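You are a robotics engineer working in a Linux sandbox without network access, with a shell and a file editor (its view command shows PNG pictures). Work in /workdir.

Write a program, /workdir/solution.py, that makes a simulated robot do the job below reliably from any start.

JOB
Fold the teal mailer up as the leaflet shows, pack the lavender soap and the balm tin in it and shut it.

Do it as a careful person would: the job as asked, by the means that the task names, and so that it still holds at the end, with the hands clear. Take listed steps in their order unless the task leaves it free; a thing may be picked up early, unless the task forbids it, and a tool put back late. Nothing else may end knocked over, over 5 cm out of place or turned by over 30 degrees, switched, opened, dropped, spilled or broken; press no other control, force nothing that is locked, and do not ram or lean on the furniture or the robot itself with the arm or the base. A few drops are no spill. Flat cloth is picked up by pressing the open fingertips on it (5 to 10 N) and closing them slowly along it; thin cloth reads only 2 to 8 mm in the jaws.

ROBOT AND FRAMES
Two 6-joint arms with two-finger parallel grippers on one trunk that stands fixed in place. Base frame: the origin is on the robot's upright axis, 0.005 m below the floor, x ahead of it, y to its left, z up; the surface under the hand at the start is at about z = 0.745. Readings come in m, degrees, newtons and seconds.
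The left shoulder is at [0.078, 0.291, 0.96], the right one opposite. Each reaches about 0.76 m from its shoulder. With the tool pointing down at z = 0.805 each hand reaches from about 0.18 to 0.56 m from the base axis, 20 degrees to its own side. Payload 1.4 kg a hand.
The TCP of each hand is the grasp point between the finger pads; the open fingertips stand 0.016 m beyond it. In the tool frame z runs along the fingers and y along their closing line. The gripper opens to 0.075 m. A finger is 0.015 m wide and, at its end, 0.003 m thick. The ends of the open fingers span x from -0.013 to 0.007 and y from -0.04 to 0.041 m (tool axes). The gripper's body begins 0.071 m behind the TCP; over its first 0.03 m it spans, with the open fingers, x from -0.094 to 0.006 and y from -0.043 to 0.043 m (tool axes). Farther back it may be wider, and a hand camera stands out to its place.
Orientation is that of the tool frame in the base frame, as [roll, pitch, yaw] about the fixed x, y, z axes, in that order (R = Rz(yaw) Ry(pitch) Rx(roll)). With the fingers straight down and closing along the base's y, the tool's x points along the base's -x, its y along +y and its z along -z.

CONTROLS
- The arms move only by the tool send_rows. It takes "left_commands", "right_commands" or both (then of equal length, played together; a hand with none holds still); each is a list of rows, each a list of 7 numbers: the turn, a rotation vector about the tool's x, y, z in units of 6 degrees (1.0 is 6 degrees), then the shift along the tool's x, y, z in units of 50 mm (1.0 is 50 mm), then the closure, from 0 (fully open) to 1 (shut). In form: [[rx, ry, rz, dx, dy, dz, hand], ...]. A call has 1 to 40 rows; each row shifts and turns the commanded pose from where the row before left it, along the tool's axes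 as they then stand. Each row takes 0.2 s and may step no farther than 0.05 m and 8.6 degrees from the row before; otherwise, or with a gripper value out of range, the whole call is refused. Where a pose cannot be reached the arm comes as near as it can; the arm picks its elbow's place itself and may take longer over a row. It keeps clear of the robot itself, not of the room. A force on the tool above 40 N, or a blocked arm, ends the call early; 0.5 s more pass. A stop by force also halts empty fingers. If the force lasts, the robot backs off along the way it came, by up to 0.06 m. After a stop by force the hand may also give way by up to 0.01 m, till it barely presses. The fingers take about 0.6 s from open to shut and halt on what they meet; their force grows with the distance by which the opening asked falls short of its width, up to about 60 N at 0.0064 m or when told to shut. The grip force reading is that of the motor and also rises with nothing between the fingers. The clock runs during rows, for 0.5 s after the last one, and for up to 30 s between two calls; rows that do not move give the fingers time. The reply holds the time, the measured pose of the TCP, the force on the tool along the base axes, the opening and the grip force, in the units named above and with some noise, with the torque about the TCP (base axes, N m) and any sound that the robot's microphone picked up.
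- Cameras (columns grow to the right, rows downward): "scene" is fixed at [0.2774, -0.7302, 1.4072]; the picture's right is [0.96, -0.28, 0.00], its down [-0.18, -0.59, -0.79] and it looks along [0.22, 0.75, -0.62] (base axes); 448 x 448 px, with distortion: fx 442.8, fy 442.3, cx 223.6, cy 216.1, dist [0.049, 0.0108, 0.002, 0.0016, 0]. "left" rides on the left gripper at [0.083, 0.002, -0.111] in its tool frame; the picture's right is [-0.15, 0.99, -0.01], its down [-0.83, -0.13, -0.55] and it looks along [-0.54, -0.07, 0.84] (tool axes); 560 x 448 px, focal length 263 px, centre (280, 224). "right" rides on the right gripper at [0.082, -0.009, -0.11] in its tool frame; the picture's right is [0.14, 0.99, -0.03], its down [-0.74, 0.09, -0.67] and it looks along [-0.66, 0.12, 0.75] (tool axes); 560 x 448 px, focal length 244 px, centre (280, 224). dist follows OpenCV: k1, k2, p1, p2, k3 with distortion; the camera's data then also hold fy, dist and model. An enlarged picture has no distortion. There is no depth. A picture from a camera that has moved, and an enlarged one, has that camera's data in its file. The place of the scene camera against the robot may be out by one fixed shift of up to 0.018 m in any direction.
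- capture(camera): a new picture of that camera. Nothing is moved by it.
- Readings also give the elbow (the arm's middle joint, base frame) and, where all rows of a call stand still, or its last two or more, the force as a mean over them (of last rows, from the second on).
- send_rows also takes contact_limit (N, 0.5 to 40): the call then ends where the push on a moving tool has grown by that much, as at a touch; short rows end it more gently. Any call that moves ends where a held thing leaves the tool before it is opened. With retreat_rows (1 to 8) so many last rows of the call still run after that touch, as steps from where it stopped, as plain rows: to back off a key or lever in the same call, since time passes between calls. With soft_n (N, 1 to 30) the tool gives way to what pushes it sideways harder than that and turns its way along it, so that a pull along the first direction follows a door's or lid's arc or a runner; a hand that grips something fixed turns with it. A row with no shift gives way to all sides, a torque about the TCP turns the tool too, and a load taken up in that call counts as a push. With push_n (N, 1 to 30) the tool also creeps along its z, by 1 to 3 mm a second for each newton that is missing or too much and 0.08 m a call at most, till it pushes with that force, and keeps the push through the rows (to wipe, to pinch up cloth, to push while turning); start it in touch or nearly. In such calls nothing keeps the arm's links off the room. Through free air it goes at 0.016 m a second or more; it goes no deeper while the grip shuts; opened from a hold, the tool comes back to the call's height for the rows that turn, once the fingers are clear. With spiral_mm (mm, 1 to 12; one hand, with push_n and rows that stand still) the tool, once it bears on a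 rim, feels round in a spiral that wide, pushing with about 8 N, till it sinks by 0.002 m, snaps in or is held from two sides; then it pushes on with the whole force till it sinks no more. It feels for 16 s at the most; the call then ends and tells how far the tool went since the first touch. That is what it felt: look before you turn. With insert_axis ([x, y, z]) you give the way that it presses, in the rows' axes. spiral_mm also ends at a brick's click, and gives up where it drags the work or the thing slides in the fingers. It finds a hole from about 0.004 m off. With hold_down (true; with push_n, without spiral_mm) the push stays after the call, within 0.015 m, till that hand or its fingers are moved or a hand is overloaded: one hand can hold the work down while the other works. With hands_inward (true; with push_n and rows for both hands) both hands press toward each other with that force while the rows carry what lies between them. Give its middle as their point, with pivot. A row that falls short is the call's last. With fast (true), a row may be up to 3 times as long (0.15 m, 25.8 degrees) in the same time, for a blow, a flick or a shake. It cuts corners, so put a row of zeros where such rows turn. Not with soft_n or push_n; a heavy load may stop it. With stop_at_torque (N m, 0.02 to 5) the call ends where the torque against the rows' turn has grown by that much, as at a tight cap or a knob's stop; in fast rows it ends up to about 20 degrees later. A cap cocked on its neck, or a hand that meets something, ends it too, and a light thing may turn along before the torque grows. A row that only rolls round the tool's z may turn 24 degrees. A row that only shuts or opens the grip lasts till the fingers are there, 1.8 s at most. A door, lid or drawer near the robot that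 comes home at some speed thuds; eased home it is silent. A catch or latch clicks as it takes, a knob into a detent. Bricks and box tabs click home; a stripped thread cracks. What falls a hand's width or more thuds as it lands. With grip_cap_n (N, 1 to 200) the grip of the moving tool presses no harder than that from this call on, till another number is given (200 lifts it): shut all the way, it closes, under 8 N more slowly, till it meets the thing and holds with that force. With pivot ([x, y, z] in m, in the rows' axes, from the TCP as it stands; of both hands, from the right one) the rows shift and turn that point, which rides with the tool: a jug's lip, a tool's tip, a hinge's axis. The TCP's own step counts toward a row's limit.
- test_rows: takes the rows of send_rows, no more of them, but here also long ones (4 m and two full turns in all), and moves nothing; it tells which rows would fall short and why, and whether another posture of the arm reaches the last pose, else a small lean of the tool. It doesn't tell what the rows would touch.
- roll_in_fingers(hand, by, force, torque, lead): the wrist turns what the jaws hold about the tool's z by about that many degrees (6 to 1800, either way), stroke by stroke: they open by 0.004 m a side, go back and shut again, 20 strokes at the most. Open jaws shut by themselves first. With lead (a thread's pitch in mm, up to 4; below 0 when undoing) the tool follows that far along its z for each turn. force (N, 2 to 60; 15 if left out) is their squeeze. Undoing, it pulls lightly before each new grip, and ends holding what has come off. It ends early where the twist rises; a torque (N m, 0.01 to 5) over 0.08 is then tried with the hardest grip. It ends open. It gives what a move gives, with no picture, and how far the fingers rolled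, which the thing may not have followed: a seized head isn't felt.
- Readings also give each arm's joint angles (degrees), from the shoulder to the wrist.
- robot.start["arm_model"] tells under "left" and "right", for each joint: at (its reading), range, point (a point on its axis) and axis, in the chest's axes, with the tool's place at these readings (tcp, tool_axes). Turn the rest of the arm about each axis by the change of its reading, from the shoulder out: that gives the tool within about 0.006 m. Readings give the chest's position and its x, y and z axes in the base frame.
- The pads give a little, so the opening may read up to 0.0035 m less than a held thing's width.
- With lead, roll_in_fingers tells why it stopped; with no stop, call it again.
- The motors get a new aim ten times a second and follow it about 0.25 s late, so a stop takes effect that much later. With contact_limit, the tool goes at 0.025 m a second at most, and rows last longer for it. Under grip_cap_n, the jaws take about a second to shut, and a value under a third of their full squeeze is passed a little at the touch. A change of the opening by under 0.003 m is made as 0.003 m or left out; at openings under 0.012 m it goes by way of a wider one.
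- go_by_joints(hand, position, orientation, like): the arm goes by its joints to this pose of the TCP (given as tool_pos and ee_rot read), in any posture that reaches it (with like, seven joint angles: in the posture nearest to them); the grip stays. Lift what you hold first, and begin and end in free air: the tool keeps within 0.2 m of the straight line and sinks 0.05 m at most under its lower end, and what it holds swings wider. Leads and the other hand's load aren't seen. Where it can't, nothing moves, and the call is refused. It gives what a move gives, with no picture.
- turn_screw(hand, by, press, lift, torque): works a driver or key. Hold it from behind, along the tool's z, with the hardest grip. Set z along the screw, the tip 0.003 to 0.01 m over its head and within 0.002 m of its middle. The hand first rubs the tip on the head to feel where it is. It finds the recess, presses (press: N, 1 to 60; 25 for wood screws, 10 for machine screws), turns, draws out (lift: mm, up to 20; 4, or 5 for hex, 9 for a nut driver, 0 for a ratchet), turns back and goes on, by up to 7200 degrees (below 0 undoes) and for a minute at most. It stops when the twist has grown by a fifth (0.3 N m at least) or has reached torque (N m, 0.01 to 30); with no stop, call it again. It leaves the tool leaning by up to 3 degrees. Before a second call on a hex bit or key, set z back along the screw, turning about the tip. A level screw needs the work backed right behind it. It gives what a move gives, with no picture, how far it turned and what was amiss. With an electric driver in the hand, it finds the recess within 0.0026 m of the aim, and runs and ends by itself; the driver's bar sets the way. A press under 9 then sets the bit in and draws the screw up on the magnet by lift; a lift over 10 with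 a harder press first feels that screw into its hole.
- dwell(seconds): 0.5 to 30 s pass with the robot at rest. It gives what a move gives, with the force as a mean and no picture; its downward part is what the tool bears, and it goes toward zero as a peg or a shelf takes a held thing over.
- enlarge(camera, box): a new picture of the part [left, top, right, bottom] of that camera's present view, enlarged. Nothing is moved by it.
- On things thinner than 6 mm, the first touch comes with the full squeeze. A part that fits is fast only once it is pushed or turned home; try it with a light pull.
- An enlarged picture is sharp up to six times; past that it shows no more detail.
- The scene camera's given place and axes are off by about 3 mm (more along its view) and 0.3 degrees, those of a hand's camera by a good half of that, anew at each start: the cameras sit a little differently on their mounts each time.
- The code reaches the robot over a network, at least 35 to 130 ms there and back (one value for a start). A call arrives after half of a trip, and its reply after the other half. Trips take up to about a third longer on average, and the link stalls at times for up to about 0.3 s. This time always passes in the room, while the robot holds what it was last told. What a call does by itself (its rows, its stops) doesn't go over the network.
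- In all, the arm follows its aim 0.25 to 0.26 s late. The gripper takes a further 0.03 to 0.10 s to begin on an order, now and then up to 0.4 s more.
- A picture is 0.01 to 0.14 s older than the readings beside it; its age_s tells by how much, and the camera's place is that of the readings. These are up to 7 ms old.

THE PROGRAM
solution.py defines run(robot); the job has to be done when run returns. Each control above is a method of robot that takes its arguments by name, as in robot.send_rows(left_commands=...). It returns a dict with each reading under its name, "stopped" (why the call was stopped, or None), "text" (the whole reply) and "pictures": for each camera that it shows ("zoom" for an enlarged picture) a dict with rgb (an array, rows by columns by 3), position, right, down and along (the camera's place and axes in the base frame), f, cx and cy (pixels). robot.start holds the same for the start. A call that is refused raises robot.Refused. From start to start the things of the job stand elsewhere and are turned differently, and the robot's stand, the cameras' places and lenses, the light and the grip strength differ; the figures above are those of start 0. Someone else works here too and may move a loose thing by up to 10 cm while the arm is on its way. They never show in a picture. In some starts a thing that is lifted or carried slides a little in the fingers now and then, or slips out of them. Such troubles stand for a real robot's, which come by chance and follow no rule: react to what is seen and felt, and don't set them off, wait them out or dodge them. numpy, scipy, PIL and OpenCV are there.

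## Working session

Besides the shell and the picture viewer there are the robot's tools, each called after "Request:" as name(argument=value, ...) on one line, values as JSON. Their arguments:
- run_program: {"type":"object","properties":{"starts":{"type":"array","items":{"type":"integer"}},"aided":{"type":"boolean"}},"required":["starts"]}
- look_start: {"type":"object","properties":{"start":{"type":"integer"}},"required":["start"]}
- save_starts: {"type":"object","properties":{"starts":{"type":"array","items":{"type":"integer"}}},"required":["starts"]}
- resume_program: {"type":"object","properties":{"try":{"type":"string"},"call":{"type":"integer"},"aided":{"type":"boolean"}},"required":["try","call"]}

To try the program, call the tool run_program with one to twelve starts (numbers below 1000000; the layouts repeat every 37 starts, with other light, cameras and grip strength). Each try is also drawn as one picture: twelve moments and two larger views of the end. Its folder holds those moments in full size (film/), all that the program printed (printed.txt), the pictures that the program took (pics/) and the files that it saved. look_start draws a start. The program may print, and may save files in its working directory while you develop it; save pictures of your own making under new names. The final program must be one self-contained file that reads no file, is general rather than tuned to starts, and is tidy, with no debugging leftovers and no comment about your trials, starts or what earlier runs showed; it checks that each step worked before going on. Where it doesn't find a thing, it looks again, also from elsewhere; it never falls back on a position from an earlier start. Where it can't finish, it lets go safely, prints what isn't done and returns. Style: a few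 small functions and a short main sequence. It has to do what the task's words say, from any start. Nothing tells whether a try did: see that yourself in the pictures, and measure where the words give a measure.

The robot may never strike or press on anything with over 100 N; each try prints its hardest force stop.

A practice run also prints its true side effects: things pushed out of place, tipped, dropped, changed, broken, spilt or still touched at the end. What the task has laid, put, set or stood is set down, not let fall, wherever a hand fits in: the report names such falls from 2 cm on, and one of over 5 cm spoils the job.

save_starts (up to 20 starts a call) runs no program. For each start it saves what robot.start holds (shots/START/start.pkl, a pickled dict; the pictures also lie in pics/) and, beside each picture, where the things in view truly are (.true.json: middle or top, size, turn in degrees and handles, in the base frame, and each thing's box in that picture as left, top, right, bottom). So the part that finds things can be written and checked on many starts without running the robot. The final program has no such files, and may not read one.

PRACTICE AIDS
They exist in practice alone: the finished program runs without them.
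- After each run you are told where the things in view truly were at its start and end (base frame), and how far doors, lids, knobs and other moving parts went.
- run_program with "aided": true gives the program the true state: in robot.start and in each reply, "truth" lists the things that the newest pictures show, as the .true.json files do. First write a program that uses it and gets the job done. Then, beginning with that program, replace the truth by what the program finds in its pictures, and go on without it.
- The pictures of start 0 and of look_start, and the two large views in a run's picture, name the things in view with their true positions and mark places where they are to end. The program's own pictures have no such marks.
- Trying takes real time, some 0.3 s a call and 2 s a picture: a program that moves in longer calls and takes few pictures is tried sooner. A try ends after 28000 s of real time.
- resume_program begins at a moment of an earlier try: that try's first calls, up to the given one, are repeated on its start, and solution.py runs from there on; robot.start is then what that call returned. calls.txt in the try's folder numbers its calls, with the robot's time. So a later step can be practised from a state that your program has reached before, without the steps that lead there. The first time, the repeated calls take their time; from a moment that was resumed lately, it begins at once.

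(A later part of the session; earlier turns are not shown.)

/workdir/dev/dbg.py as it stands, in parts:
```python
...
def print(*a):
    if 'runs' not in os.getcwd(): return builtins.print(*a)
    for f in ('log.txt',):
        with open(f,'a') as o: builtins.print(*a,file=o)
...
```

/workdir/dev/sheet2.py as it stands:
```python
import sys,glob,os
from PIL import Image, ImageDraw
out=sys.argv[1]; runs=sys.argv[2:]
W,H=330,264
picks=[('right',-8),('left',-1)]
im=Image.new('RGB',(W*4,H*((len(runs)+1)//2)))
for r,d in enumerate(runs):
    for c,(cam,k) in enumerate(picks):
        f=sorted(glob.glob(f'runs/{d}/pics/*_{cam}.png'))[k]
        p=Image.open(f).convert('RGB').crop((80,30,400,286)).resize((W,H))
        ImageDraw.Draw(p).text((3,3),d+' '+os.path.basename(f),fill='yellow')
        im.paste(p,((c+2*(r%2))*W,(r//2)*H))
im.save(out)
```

View /workdir/runs/135_start31/film.png

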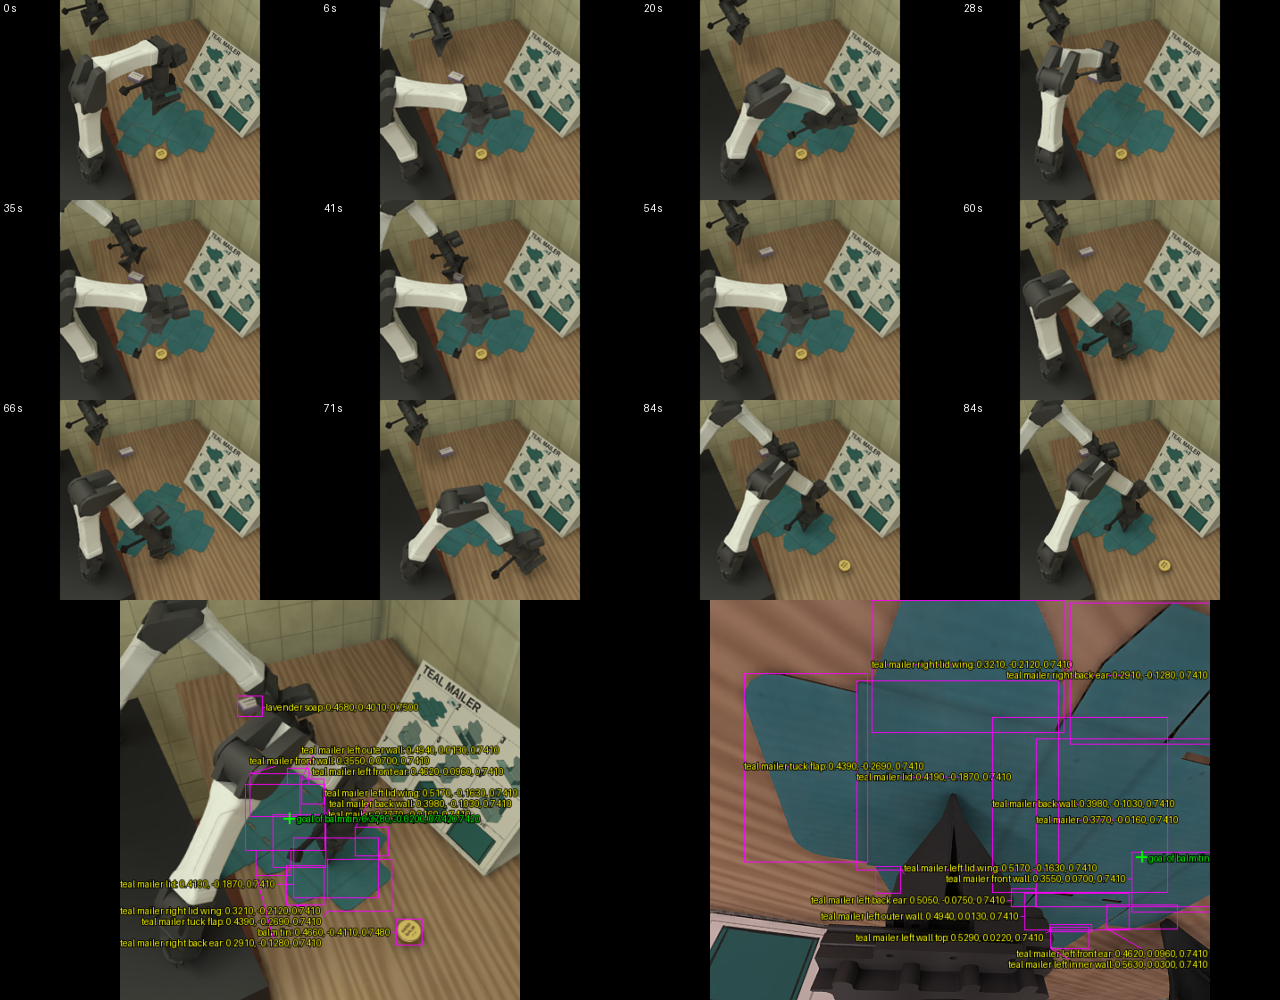

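```bash
cd /workdir && n=$(grep -n "^def tracks\|^def route" solution.py | head -1 | cut -d: -f1); m=$(grep -n "^def line_up" solution.py | cut -d: -f1); sed -n "$((n-25)),$((m+22))p" solution.py; grep -n "def give_in" -A10 solution.py; grep -n "STIFFNESS =\|FRICTION =" solution.py
```

```text
BERTH = {"soap": -34, "tin": 29}


def view_from(rig, eyes, hand, outlook):
    s, (x, y, height, heading, inward, ahead) = SIDE[hand], outlook
    axes = rot(X, -s * inward) @ rot(Y, -ahead) @ tool(-Z, rot(Z, s * heading) @ X)
    rig.swing(hand, Way(np.array([x, s * y, eyes.floor + height]), axes, 0))
    return eyes.view(hand)


@checked("the blank is not seen well enough")
def survey(rig, eyes, outlooks):
    """Finds the blank, and calibrates the arms on pictures of it."""
    box = eyes.find_blank()
    views = eyes.views(box.at(0, 80), 0.3)
    for hand in SIDE:
        views += [view_from(rig, eyes, hand, outlook) for outlook in outlooks]
        park(rig, hand)
    return eyes.look(box).apart(box)[0] < 8 and eyes.calibrate(views)


def front_hand(box):
    return "left" if np.cos(np.radians(box.yaw)) < 0 else "right"


def route(box):
    """The stages by which the blank gets to the middle, with its lid to one side."""
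    turn = wrap(90 + SIDE[front_hand(box)] * 75 - box.yaw)
    stages = []
    for yaw in np.linspace(box.yaw, box.yaw + turn, int(abs(turn) / 55) + 2)[1:]:
        span = SPOTS @ rot(Z, yaw).T
        stages.append(Mailer(box.centre * Z + 0.365 * X - (span.max(0) + span.min(0)) / 2, yaw))
    return stages


def tracks(box, goal):
    """The ways of the blank's spots as it slides to the goal."""
    return np.array([box.centre + t * (goal.centre - box.centre) + SPOTS @ rot(Z, box.yaw + t * wrap(goal.yaw - box.yaw)).T
                     for t in np.linspace(0, 1, 9)])


def slide(rig, box, goal):
    """Drags the flat blank under a fingertip of each hand, set as far apart as they can be."""
    ways = tracks(box, goal)
    stray = np.maximum(np.abs(ways[..., 0] - 0.41).max(0) - 0.1, 0)
    paths = {}
    for hand, s in SIDE.items():
        tips = ways[:, np.argmax(s * ways[4, :, 1] - 5 * stray)]
        paths[hand] = [reaching(rig[hand], tip, 0, 4.5 * unit(ahead + 1e-6) - 8 * Z)
                       for tip, ahead in zip(tips, np.gradient(tips, axis=0))]
    rig.swing_both({hand: [raised(path[0], 90)] for hand, path in paths.items()})
    rig.move_both({hand: [raised(path[0], height) for height in (12, 6, 0)] for hand, path in paths.items()})
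    rig.move_both(paths, step=12)
    rig.move_both({hand: [raised(rig[hand].now, height) for height in (-4, 4, 60)] for hand in SIDE})
    park(rig, *SIDE)


def lined_up(box):
    return (route(box)[0].apart(box) < [18, 6]).all()


@checked("the blank does not slide into place", 8)
def line_up(rig, eyes):
    """Slides the blank to the middle, with its lid to one side."""
    if not lined_up(eyes.box):
        slide(rig, eyes.box, route(eyes.box)[0])
        eyes.find_blank()
    return lined_up(eyes.box)


def hold_down(rig, hand, way):
    rig.swing(hand, raised(way, 110))
    rig.move(hand, raised(way, 10))
    rig.move(hand, raised(way, 0), way._replace(force=way.force * Z), step=4)


def let_go(rig, hand, height=110):
    rig.move(hand, *[raised(rig[hand].now, h) for h in (-3, 5, height)])


def pry(rig, hand, holder, crease, edge, angle, push):
    """Presses a fingertip against a flat flap's edge and lifts it about its crease."""
    out = unit(edge - crease)
    axis = np.cross(out, Z)
    axes = tool(-Z, -np.sign(axis[0]) * axis)
123:    def give_in(self):
124-        """Takes the measured pose as the goal."""
125-        self.wanted, self.goal = (*self.pose, self.gap), self.q.copy()
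126-        self.heading, self.trim, self.load = np.zeros((3, 6))
127-
128-    def forward(self, q):
129-        """The TCP, the tool's axes, and each joint's point and axis."""
130-        turn, shift, points, axes = np.eye(3), np.zeros(3), [], []
131-        for axis, point, angle in zip(self.axes, self.points, np.degrees(q - self.zero)):
132-            points.append(turn @ point + shift)
133-            axes.append(turn @ axis)
95:    STIFFNESS = np.array([80, 80, 80, 10, 10, 10.0])
96:    IDLE_FRICTION = np.array([0.6, 0.36, 0.42, 0.15, 0.165, 0.14])
97:    LOAD_FRICTION = np.array([0.18, 0.18, 0.18, 0.1, 0.12, 0.12])
```

```bash
cd /workdir && cmp solution.py runs/133_start31/solution.py && echo same
```

```text
same
```

Request:
run_program(starts=[32,33,34,35,36])

```text
start 32: the program ran to its end; ended at 735 s after 534 calls; force stops 0; side effects: none; picture: runs/136_start32/film.png
truly, at the start (base frame, m): teal mailer middle [0.448, -0.088, 0.739], turned -95.0 degrees; lavender soap middle [0.417, -0.426, 0.75], turned 124.0 degrees; teal mailer inside top [0.451, -0.088, 0.741], turned -95.0 degrees; balm tin middle [0.538, 0.243, 0.746], turned 170.0 degrees; teal mailer right inner wall middle [0.431, -0.28, 0.739], turned to 0.0 degrees (shut 90.0, open 0.0); teal mailer right front ear middle [0.351, -0.19, 0.739], turned to -0.0 degrees (shut 90.0, open 0.0); teal mailer right wall top middle [0.434, -0.244, 0.739], turned to 0.0 degrees (shut 90.0, open 0.0); teal mailer right outer wall middle [0.437, -0.209, 0.739], turned to -0.0 degrees (shut 90.0, open 0.0); teal mailer right back ear middle [0.526, -0.205, 0.739], turned to 0.0 degrees (shut 90.0, open 0.0); teal mailer front wall middle [0.359, -0.081, 0.739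], turned to 0.0 degrees (shut 90.0, open 0.0); teal mailer back wall middle [0.536, -0.096, 0.739], turned to -0.0 degrees (shut 90.0, open 0.0); teal mailer right lid wing middle [0.615, -0.204, 0.739], turned to 0.0 degrees (shut 90.0, open 0.0); teal mailer left front ear middle [0.369, 0.029, 0.739], turned to -0.0 degrees (shut 90.0, open 0.0); teal mailer lid middle [0.623, -0.103, 0.739], turned to -0.0 degrees (shut 90.0, open 0.0); teal mailer left outer wall middle [0.458, 0.032, 0.739], turned to -0.0 degrees (shut 90.0, open 0.0); teal mailer left back ear middle [0.544, 0.014, 0.739], turned to 0.0 degrees (shut 90.0, open 0.0)
truly, at the end (base frame, m): teal mailer left wall top middle [0.362, 0.07, 0.804], turned to 93.5 degrees (shut 90.0, open 0.0); teal mailer left outer wall middle [0.361, 0.073, 0.772], turned to 89.6 degrees (shut 90.0, open 0.0); teal mailer left inner wall middle [0.363, 0.067, 0.772], turned to 85.8 degrees (shut 90.0, open 0.0); teal mailer right wall top middle [0.418, -0.091, 0.804], turned to 92.3 degrees (shut 90.0, open 0.0); teal mailer left lid wing middle [0.366, 0.061, 0.778], turned to 94.3 degrees (shut 90.0, open 0.0); teal mailer right outer wall middle [0.419, -0.094, 0.772], turned to 89.6 degrees (shut 90.0, open 0.0); teal mailer right inner wall middle [0.417, -0.087, 0.772], turned to 87.0 degrees (shut 90.0, open 0.0); teal mailer front wall middle [0.336, -0.029, 0.772], turned to 89.3 degrees (shut 90.0, open 0.0); teal mailer lid middle [0.39, -0.01, 0.802], turned to 91.3 degrees (shut 90.0, open 0.0); teal mailer back wall middle [0.443, 0.008, 0.772], turned to 91.1 degrees (shut 90.0, open 0.0)
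truly, parts that move: teal mailer right inner wall turns from 90 (shut) to 0 (open) degrees: 0 at the start, 0 to 104.6 on the way, 87 at the end; teal mailer right front ear turns from 90 (shut) to 0 (open) degrees: -0 at the start, -1.1 to 172 on the way, 89.5 at the end; teal mailer right wall top turns from 90 (shut) to 0 (open) degrees: 0 at the start, 0 to 98.8 on the way, 92.3 at the end; teal mailer right outer wall turns from 90 (shut) to 0 (open) degrees: -0 at the start, -2 to 90.4 on the way, 89.6 at the end; teal mailer right back ear turns from 90 (shut) to 0 (open) degrees: 0 at the start, -1.2 to 172 on the way, 89.5 at the end; teal mailer front wall turns from 90 (shut) to 0 (open) degrees: 0 at the start, 0 to 92.4 on the way, 89.3 at the end; teal mailer back wall turns from 90 (shut) to 0 (open) degrees: -0 at the start, -0.3 to 108.1 on the way, 91.1 at the end; teal mailer right lid wing turns from 90 (shut) to 0 (open) degrees: 0 at the start, 0 to 172 on the way, 103.2 at the end

start 33: the program ran to its end; ended at 804 s after 580 calls; force stops 0; side effects: none; picture: runs/136_start33/film.png
truly, at the start (base frame, m): teal mailer middle [0.317, -0.1, 0.741], turned -98.0 degrees; lavender soap middle [0.341, -0.417, 0.752], turned -120.0 degrees; teal mailer inside top [0.321, -0.101, 0.743], turned -98.0 degrees; balm tin middle [0.325, 0.19, 0.748], turned 164.0 degrees; teal mailer left front ear middle [0.246, 0.021, 0.741], turned to -0.0 degrees (shut 90.0, open 0.0); teal mailer left outer wall middle [0.334, 0.019, 0.741], turned to -0.0 degrees (shut 90.0, open 0.0); teal mailer left wall top middle [0.339, 0.055, 0.741], turned to 0.0 degrees (shut 90.0, open 0.0); teal mailer left inner wall middle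 [0.344, 0.09, 0.741], turned to 0.0 degrees (shut 90.0, open 0.0); teal mailer front wall middle [0.229, -0.088, 0.741], turned to 0.0 degrees (shut 90.0, open 0.0); teal mailer left back ear middle [0.419, -0.004, 0.741], turned to 0.0 degrees (shut 90.0, open 0.0); teal mailer back wall middle [0.405, -0.113, 0.741], turned to -0.0 degrees (shut 90.0, open 0.0); teal mailer right front ear middle [0.214, -0.197, 0.741], turned to -0.0 degrees (shut 90.0, open 0.0); teal mailer left lid wing middle [0.506, -0.026, 0.741], turned to 0.0 degrees (shut 90.0, open 0.0); teal mailer right outer wall middle [0.299, -0.22, 0.741], turned to -0.0 degrees (shut 90.0, open 0.0); teal mailer lid middle [0.491, -0.126, 0.741], turned to -0.0 degrees (shut 90.0, open 0.0); teal mailer right back ear middle [0.388, -0.222, 0.741], turned to 0.0 degrees (shut 90.0, open 0.0)
truly, at the end (base frame, m): teal mailer left wall top middle [0.359, 0.08, 0.807], turned to 87.9 degrees (shut 90.0, open 0.0); teal mailer right wall top middle [0.421, -0.079, 0.806], turned to 89.6 degrees (shut 90.0, open 0.0); teal mailer left outer wall middle [0.358, 0.083, 0.774], turned to 89.6 degrees (shut 90.0, open 0.0); teal mailer left inner wall middle [0.36, 0.077, 0.775], turned to 91.5 degrees (shut 90.0, open 0.0); teal mailer right outer wall middle [0.422, -0.082, 0.774], turned to 89.6 degrees (shut 90.0, open 0.0); teal mailer right inner wall middle [0.419, -0.075, 0.774], turned to 89.7 degrees (shut 90.0, open 0.0); teal mailer front wall middle [0.337, -0.02, 0.774], turned to 89.2 degrees (shut 90.0, open 0.0); teal mailer lid middle [0.39, 0.001, 0.804], turned to 91.3 degrees (shut 90.0, open 0.0); teal mailer back wall middle [0.442, 0.021, 0.774], turned to 91.1 degrees (shut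 90.0, open 0.0)
truly, parts that move: teal mailer left front ear turns from 90 (shut) to 0 (open) degrees: -0 at the start, -1.2 to 172 on the way, 89.5 at the end; teal mailer left outer wall turns from 90 (shut) to 0 (open) degrees: -0 at the start, -0 to 90.4 on the way, 89.6 at the end; teal mailer left wall top turns from 90 (shut) to 0 (open) degrees: 0 at the start, -0.1 to 98.5 on the way, 87.9 at the end; teal mailer left inner wall turns from 90 (shut) to 0 (open) degrees: 0 at the start, 0 to 108.4 on the way, 91.5 at the end; teal mailer front wall turns from 90 (shut) to 0 (open) degrees: 0 at the start, 0 to 92.4 on the way, 89.2 at the end; teal mailer left back ear turns from 90 (shut) to 0 (open) degrees: 0 at the start, -1.4 to 172 on the way, 89.5 at the end; teal mailer back wall turns from 90 (shut) to 0 (open) degrees: -0 at the start, -1.3 to 109.1 on the way, 91.1 at the end; teal mailer right front ear turns from 90 (shut) to 0 (open) degrees: -0 at the start, -1.2 to 172 on the way, 89.5 at the end

start 34: the program ran to its end; ended at 754 s after 543 calls; force stops 0; side effects: none; picture: runs/136_start34/film.png
truly, at the start (base frame, m): teal mailer middle [0.461, 0.062, 0.749], turned -103.0 degrees; lavender soap middle [0.503, -0.33, 0.76], turned -15.0 degrees; teal mailer inside top [0.464, 0.061, 0.751], turned -103.0 degrees; balm tin middle [0.476, 0.324, 0.757], turned -11.0 degrees; teal mailer right inner wall middle [0.416, -0.125, 0.749], turned to 0.0 degrees (shut 90.0, open 0.0); teal mailer right front ear middle [0.35, -0.024, 0.749], turned to -0.0 degrees (shut 90.0, open 0.0); teal mailer right wall top middle [0.424, -0.09, 0.749], turned to 0.0 degrees (shut 90.0, open 0.0); teal mailer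 right outer wall middle [0.433, -0.055, 0.749], turned to -0.0 degrees (shut 90.0, open 0.0); teal mailer right back ear middle [0.52, -0.065, 0.749], turned to 0.0 degrees (shut 90.0, open 0.0); teal mailer front wall middle [0.374, 0.083, 0.749], turned to 0.0 degrees (shut 90.0, open 0.0); teal mailer back wall middle [0.547, 0.042, 0.749], turned to -0.0 degrees (shut 90.0, open 0.0); teal mailer right lid wing middle [0.609, -0.077, 0.749], turned to 0.0 degrees (shut 90.0, open 0.0); teal mailer left front ear middle [0.401, 0.19, 0.749], turned to -0.0 degrees (shut 90.0, open 0.0); teal mailer left inner wall middle [0.505, 0.249, 0.749], turned to 0.0 degrees (shut 90.0, open 0.0); teal mailer lid middle [0.632, 0.022, 0.749], turned to -0.0 degrees (shut 90.0, open 0.0); teal mailer left outer wall middle [0.488, 0.18, 0.749], turned to -0.0 degrees (shut 90.0, open 0.0)
truly, at the end (base frame, m): teal mailer left wall top middle [0.351, 0.089, 0.814], turned to 91.4 degrees (shut 90.0, open 0.0); teal mailer right wall top middle [0.414, -0.069, 0.815], turned to 88.9 degrees (shut 90.0, open 0.0); teal mailer left outer wall middle [0.349, 0.092, 0.782], turned to 89.6 degrees (shut 90.0, open 0.0); teal mailer left inner wall middle [0.352, 0.086, 0.782], turned to 88.0 degrees (shut 90.0, open 0.0); teal mailer left lid wing middle [0.355, 0.081, 0.788], turned to 92.5 degrees (shut 90.0, open 0.0); teal mailer right outer wall middle [0.415, -0.072, 0.782], turned to 89.6 degrees (shut 90.0, open 0.0); teal mailer right inner wall middle [0.412, -0.066, 0.783], turned to 90.5 degrees (shut 90.0, open 0.0); teal mailer front wall middle [0.329, -0.011, 0.782], turned to 89.2 degrees (shut 90.0, open 0.0); teal mailer tuck flap middle [0.332, -0.01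, 0.781], turned to 88.3 degrees (shut 90.0, open 0.0); teal mailer lid middle [0.382, 0.01, 0.812], turned to 91.3 degrees (shut 90.0, open 0.0); teal mailer back wall middle [0.434, 0.031, 0.782], turned to 91.1 degrees (shut 90.0, open 0.0)
truly, parts that move: teal mailer right inner wall turns from 90 (shut) to 0 (open) degrees: 0 at the start, 0 to 109.9 on the way, 90.5 at the end; teal mailer right front ear turns from 90 (shut) to 0 (open) degrees: -0 at the start, -1.2 to 172 on the way, 89.5 at the end; teal mailer right wall top turns from 90 (shut) to 0 (open) degrees: 0 at the start, 0 to 99.3 on the way, 88.9 at the end; teal mailer right outer wall turns from 90 (shut) to 0 (open) degrees: -0 at the start, -1.2 to 90.4 on the way, 89.6 at the end; teal mailer right back ear turns from 90 (shut) to 0 (open) degrees: 0 at the start, -1.4 to 172 on the way, 89.5 at the end; teal mailer front wall turns from 90 (shut) to 0 (open) degrees: 0 at the start, 0 to 92.4 on the way, 89.2 at the end; teal mailer back wall turns from 90 (shut) to 0 (open) degrees: -0 at the start, -0.2 to 108.3 on the way, 91.1 at the end; teal mailer right lid wing turns from 90 (shut) to 0 (open) degrees: 0 at the start, 0 to 172 on the way, 103.2 at the end

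start 35: the program ran to its end; ended at 775 s after 547 calls; force stops 0; side effects: none; picture: runs/136_start35/film.png
truly, at the start (base frame, m): teal mailer middle [0.452, 0.028, 0.736], turned -51.0 degrees; lavender soap middle [0.565, -0.341, 0.745], turned 49.0 degrees; teal mailer inside top [0.455, 0.03, 0.737], turned -51.0 degrees; balm tin middle [0.4, 0.308, 0.743], turned 132.0 degrees; teal mailer left wall top middle [0.352, 0.149, 0.736], turned to 0.0 degrees (shut 90.0, open 0.0); teal mailer left inner wall middle [0.33, 0.176, 0.736], turned to 0.0 degrees (shut 90.0, open 0.0); teal mailer left front ear middle [0.314, 0.057, 0.736], turned to -0.0 degrees (shut 90.0, open 0.0); teal mailer left outer wall middle [0.375, 0.121, 0.736], turned to -0.0 degrees (shut 90.0, open 0.0); teal mailer left back ear middle [0.45, 0.168, 0.736], turned to 0.0 degrees (shut 90.0, open 0.0); teal mailer front wall middle [0.383, -0.028, 0.736], turned to 0.0 degrees (shut 90.0, open 0.0); teal mailer back wall middle [0.521, 0.084, 0.736], turned to -0.0 degrees (shut 90.0, open 0.0); teal mailer left lid wing middle [0.524, 0.218, 0.736], turned to 0.0 degrees (shut 90.0, open 0.0); teal mailer right front ear middle [0.454, -0.113, 0.736], turned to -0.0 degrees (shut 90.0, open 0.0); teal mailer lid middle [0.588, 0.14, 0.736], turned to -0.0 degrees (shut 90.0, open 0.0); teal mailer right outer wall middle [0.528, -0.066, 0.736], turned to -0.0 degrees (shut 90.0, open 0.0); teal mailer right back ear middle [0.589, -0.002, 0.736], turned to 0.0 degrees (shut 90.0, open 0.0)
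truly, at the end (base frame, m): teal mailer left wall top middle [0.356, 0.079, 0.8], turned to 93.0 degrees (shut 90.0, open 0.0); teal mailer right wall top middle [0.42, -0.078, 0.8], turned to 93.5 degrees (shut 90.0, open 0.0); teal mailer left outer wall middle [0.355, 0.083, 0.768], turned to 89.6 degrees (shut 90.0, open 0.0); teal mailer left inner wall middle [0.357, 0.076, 0.768], turned to 86.4 degrees (shut 90.0, open 0.0); teal mailer right outer wall middle [0.421, -0.081, 0.768], turned to 89.6 degrees (shut 90.0, open 0.0); teal mailer right inner wall middle [0.419, -0.075, 0.768], turned to 85.9 degrees (shut 90.0, open 0.0); teal mailer right lid wing middle [0.416, -0.065, 0.775], turned to 103.3 degrees (shut 90.0, open 0.0); teal mailer front wall middle [0.335, -0.021, 0.768], turned to 89.2 degrees (shut 90.0, open 0.0); teal mailer tuck flap middle [0.338, -0.02, 0.767], turned to 88.4 degrees (shut 90.0, open 0.0); teal mailer lid middle [0.388, 0.001, 0.798], turned to 91.2 degrees (shut 90.0, open 0.0); teal mailer back wall middle [0.44, 0.022, 0.768], turned to 91.2 degrees (shut 90.0, open 0.0)
truly, parts that move: teal mailer left wall top turns from 90 (shut) to 0 (open) degrees: 0 at the start, 0 to 99.2 on the way, 93 at the end; teal mailer left inner wall turns from 90 (shut) to 0 (open) degrees: 0 at the start, 0 to 107.2 on the way, 86.4 at the end; teal mailer left front ear turns from 90 (shut) to 0 (open) degrees: -0 at the start, -1.1 to 172 on the way, 89.5 at the end; teal mailer left outer wall turns from 90 (shut) to 0 (open) degrees: -0 at the start, -2 to 90.4 on the way, 89.6 at the end; teal mailer left back ear turns from 90 (shut) to 0 (open) degrees: 0 at the start, -1.1 to 172 on the way, 89.5 at the end; teal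 mailer front wall turns from 90 (shut) to 0 (open) degrees: 0 at the start, 0 to 92.4 on the way, 89.2 at the end; teal mailer back wall turns from 90 (shut) to 0 (open) degrees: -0 at the start, -1.6 to 107.1 on the way, 91.2 at the end; teal mailer left lid wing turns from 90 (shut) to 0 (open) degrees: 0 at the start, 0 to 172 on the way, 94.5 at the end

start 36: the program ran to its end; ended at 710 s after 517 calls; force stops 0; side effects: none; picture: runs/136_start36/film.png
truly, at the start (base frame, m): teal mailer middle [0.368, -0.253, 0.742], turned 5.0 degrees; lavender soap middle [0.344, -0.5, 0.75], turned -127.0 degrees; teal mailer inside top [0.367, -0.249, 0.743], turned 5.0 degrees; balm tin middle [0.434, 0.204, 0.749], turned -138.0 degrees; teal mailer left outer wall middle [0.247, -0.264, 0.742], turned to -0.0 degrees (shut 90.0, open 0.0); teal mailer left front ear middle [0.266, -0.35, 0.742], turned to -0.0 degrees (shut 90.0, open 0.0); teal mailer left wall top middle [0.211, -0.267, 0.742], turned to -0.0 degrees (shut 90.0, open 0.0); teal mailer left inner wall middle [0.176, -0.27, 0.742], turned to -0.0 degrees (shut 90.0, open 0.0); teal mailer left back ear middle [0.25, -0.176, 0.742], turned to 0.0 degrees (shut 90.0, open 0.0); teal mailer front wall middle [0.375, -0.342, 0.742], turned to 0.0 degrees (shut 90.0, open 0.0); teal mailer back wall middle [0.36, -0.165, 0.742], turned to -0.0 degrees (shut 90.0, open 0.0); teal mailer left lid wing middle [0.252, -0.086, 0.742], turned to 0.0 degrees (shut 90.0, open 0.0); teal mailer right front ear middle [0.485, -0.331, 0.742], turned to -0.0 degrees (shut 90.0, open 0.0); teal mailer right outer wall middle [0.488, -0.243, 0.742], turned to -0.0 degrees (shut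 90.0, open 0.0); teal mailer lid middle [0.352, -0.078, 0.742], turned to -0.0 degrees (shut 90.0, open 0.0); teal mailer right back ear middle [0.47, -0.157, 0.742], turned to 0.0 degrees (shut 90.0, open 0.0)
truly, at the end (base frame, m): teal mailer left wall top middle [0.358, 0.078, 0.807], turned to 87.1 degrees (shut 90.0, open 0.0); teal mailer left outer wall middle [0.357, 0.081, 0.774], turned to 89.6 degrees (shut 90.0, open 0.0); teal mailer right wall top middle [0.419, -0.081, 0.807], turned to 91.7 degrees (shut 90.0, open 0.0); teal mailer left inner wall middle [0.359, 0.074, 0.775], turned to 92.3 degrees (shut 90.0, open 0.0); teal mailer right outer wall middle [0.42, -0.084, 0.774], turned to 89.6 degrees (shut 90.0, open 0.0); teal mailer right inner wall middle [0.418, -0.078, 0.774], turned to 87.7 degrees (shut 90.0, open 0.0); teal mailer front wall middle [0.335, -0.022, 0.774], turned to 89.2 degrees (shut 90.0, open 0.0); teal mailer tuck flap middle [0.338, -0.021, 0.773], turned to 88.3 degrees (shut 90.0, open 0.0); teal mailer lid middle [0.389, -0.002, 0.804], turned to 91.3 degrees (shut 90.0, open 0.0)
truly, parts that move: teal mailer left outer wall turns from 90 (shut) to 0 (open) degrees: -0 at the start, -0 to 90.4 on the way, 89.6 at the end; teal mailer left front ear turns from 90 (shut) to 0 (open) degrees: -0 at the start, -1.2 to 172 on the way, 89.5 at the end; teal mailer left wall top turns from 90 (shut) to 0 (open) degrees: -0 at the start, -0 to 98.7 on the way, 87.1 at the end; teal mailer left inner wall turns from 90 (shut) to 0 (open) degrees: -0 at the start, -0 to 108.4 on the way, 92.3 at the end; teal mailer left back ear turns from 90 (shut) to 0 (open) degrees: 0 at the start, -1.4 to 172 on the way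, 89.5 at the end; teal mailer front wall turns from 90 (shut) to 0 (open) degrees: 0 at the start, 0 to 92.4 on the way, 89.2 at the end; teal mailer back wall turns from 90 (shut) to 0 (open) degrees: -0 at the start, -0.3 to 108.5 on the way, 91.1 at the end; teal mailer left lid wing turns from 90 (shut) to 0 (open) degrees: 0 at the start, 0 to 172 on the way, 94.5 at the end
```

```bash
cd /workdir; wc -c runs/13[1236]_start*/printed.txt | tail -1; python3 dev/sheet2.py /tmp/s3.png 136_start32 136_start33 136_start34 136_start35 136_start36; cmp solution.py runs/136_start36/solution.py && echo same; python3 - <<'E'
import glob
from PIL import Image, ImageDraw
runs=sorted(glob.glob('/workdir/runs/13[1236]_start*'))
W,H=330,250
im=Image.new('RGB',(W*5,H*4))
for i,d in enumerate(runs):
    f=sorted(glob.glob(d+'/pics/*_left.png'))[-1]
    p=Image.open(f).convert('RGB').crop((300,140,560,337)).rotate(180).resize((W,H),Image.LANCZOS)
    ImageDraw.Draw(p).text((3,3),d[-7:],fill='yellow')
    im.paste(p,(i%5*W,i//5*H))
im.save('/tmp/s4.png')
E
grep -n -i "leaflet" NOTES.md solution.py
```

```text
0 total
same
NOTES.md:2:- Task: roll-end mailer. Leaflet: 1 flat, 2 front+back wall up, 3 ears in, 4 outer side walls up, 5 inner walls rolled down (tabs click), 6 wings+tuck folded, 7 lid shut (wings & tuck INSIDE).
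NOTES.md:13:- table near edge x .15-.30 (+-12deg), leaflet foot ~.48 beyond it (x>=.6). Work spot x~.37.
```

View /tmp/s3.png

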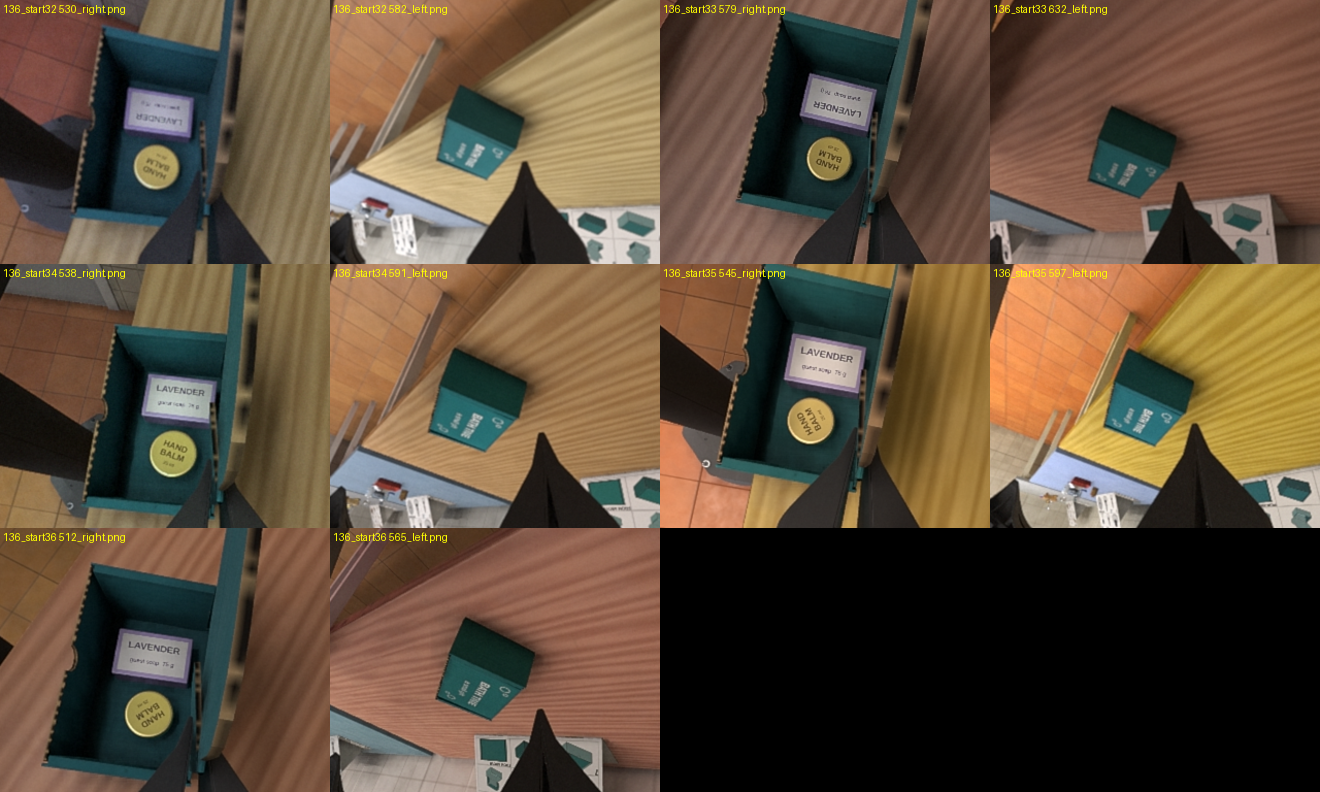

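View /tmp/s4.png

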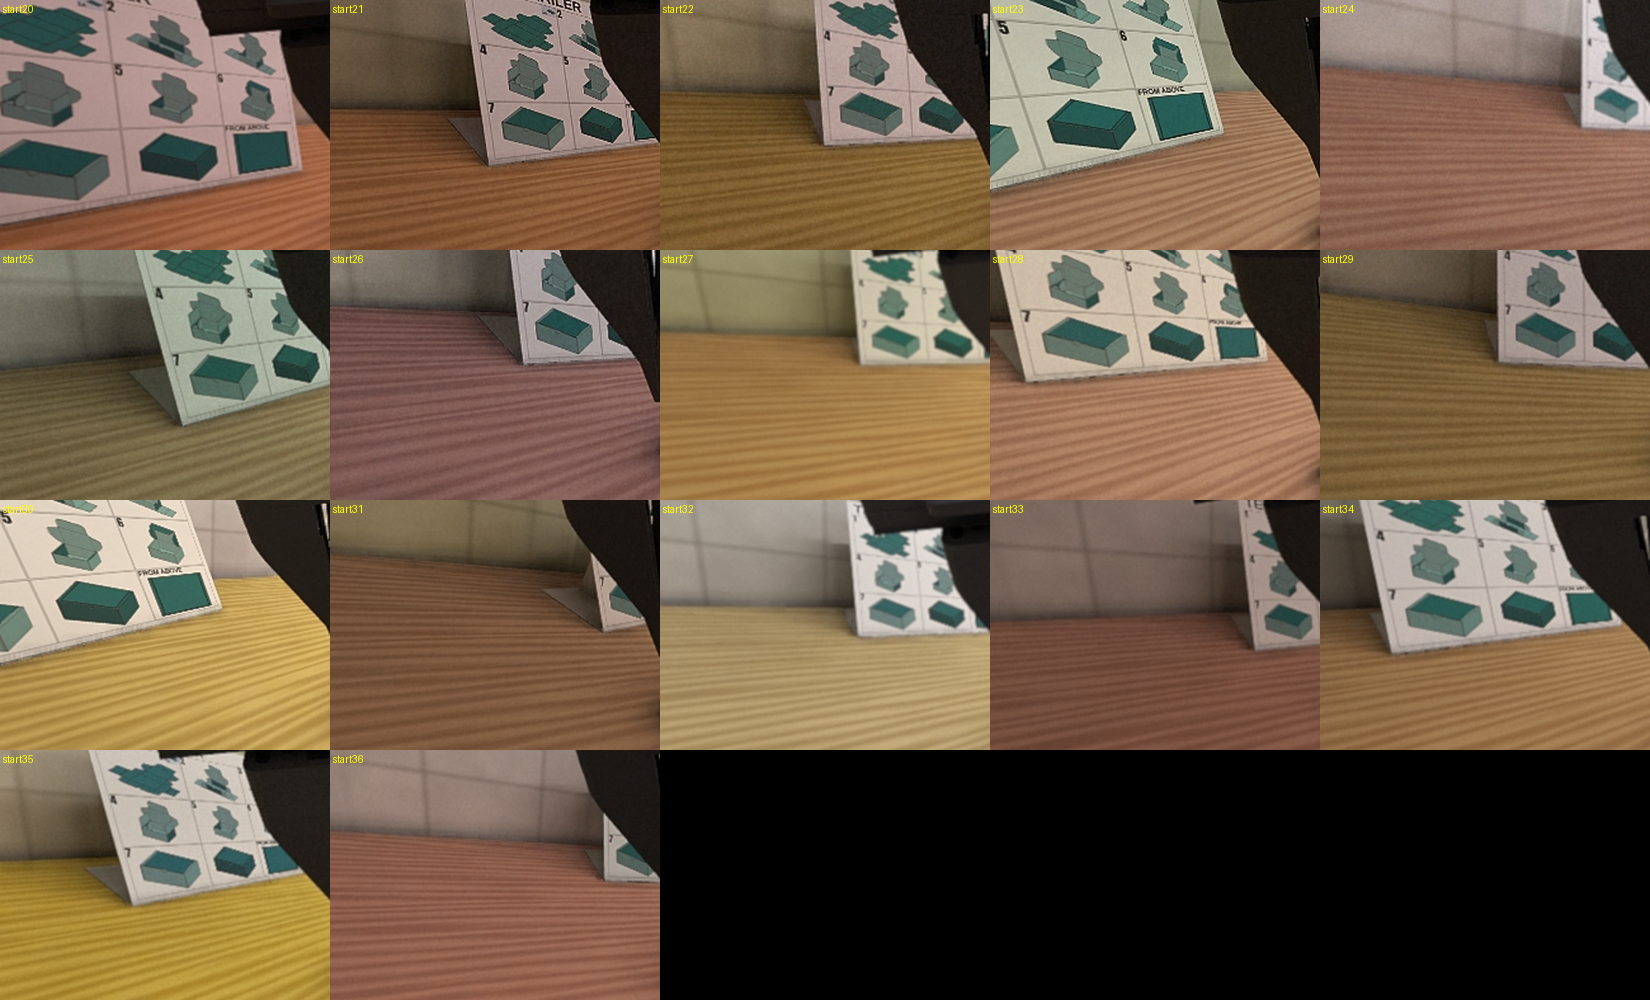

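```bash
cd /workdir && cmp solution.py runs/131_start20/solution.py && cmp solution.py runs/136_start36/solution.py && python3 -m py_compile solution.py && head -16 solution.py && grep -c "print(" solution.py
```

```text
"""Folds a roll-end mailer, packs a soap and a tin in it and shuts it."""
import re
from collections import namedtuple
from contextlib import suppress
from copy import copy

import cv2
import numpy as np
from scipy.linalg import block_diag
from scipy.ndimage import map_coordinates
from scipy.spatial.transform import Rotation

X, Y, Z = np.eye(3)
ZERO = np.zeros(3)
MM = 0.001
SIDE = {"left": 1, "right": -1}
1
```

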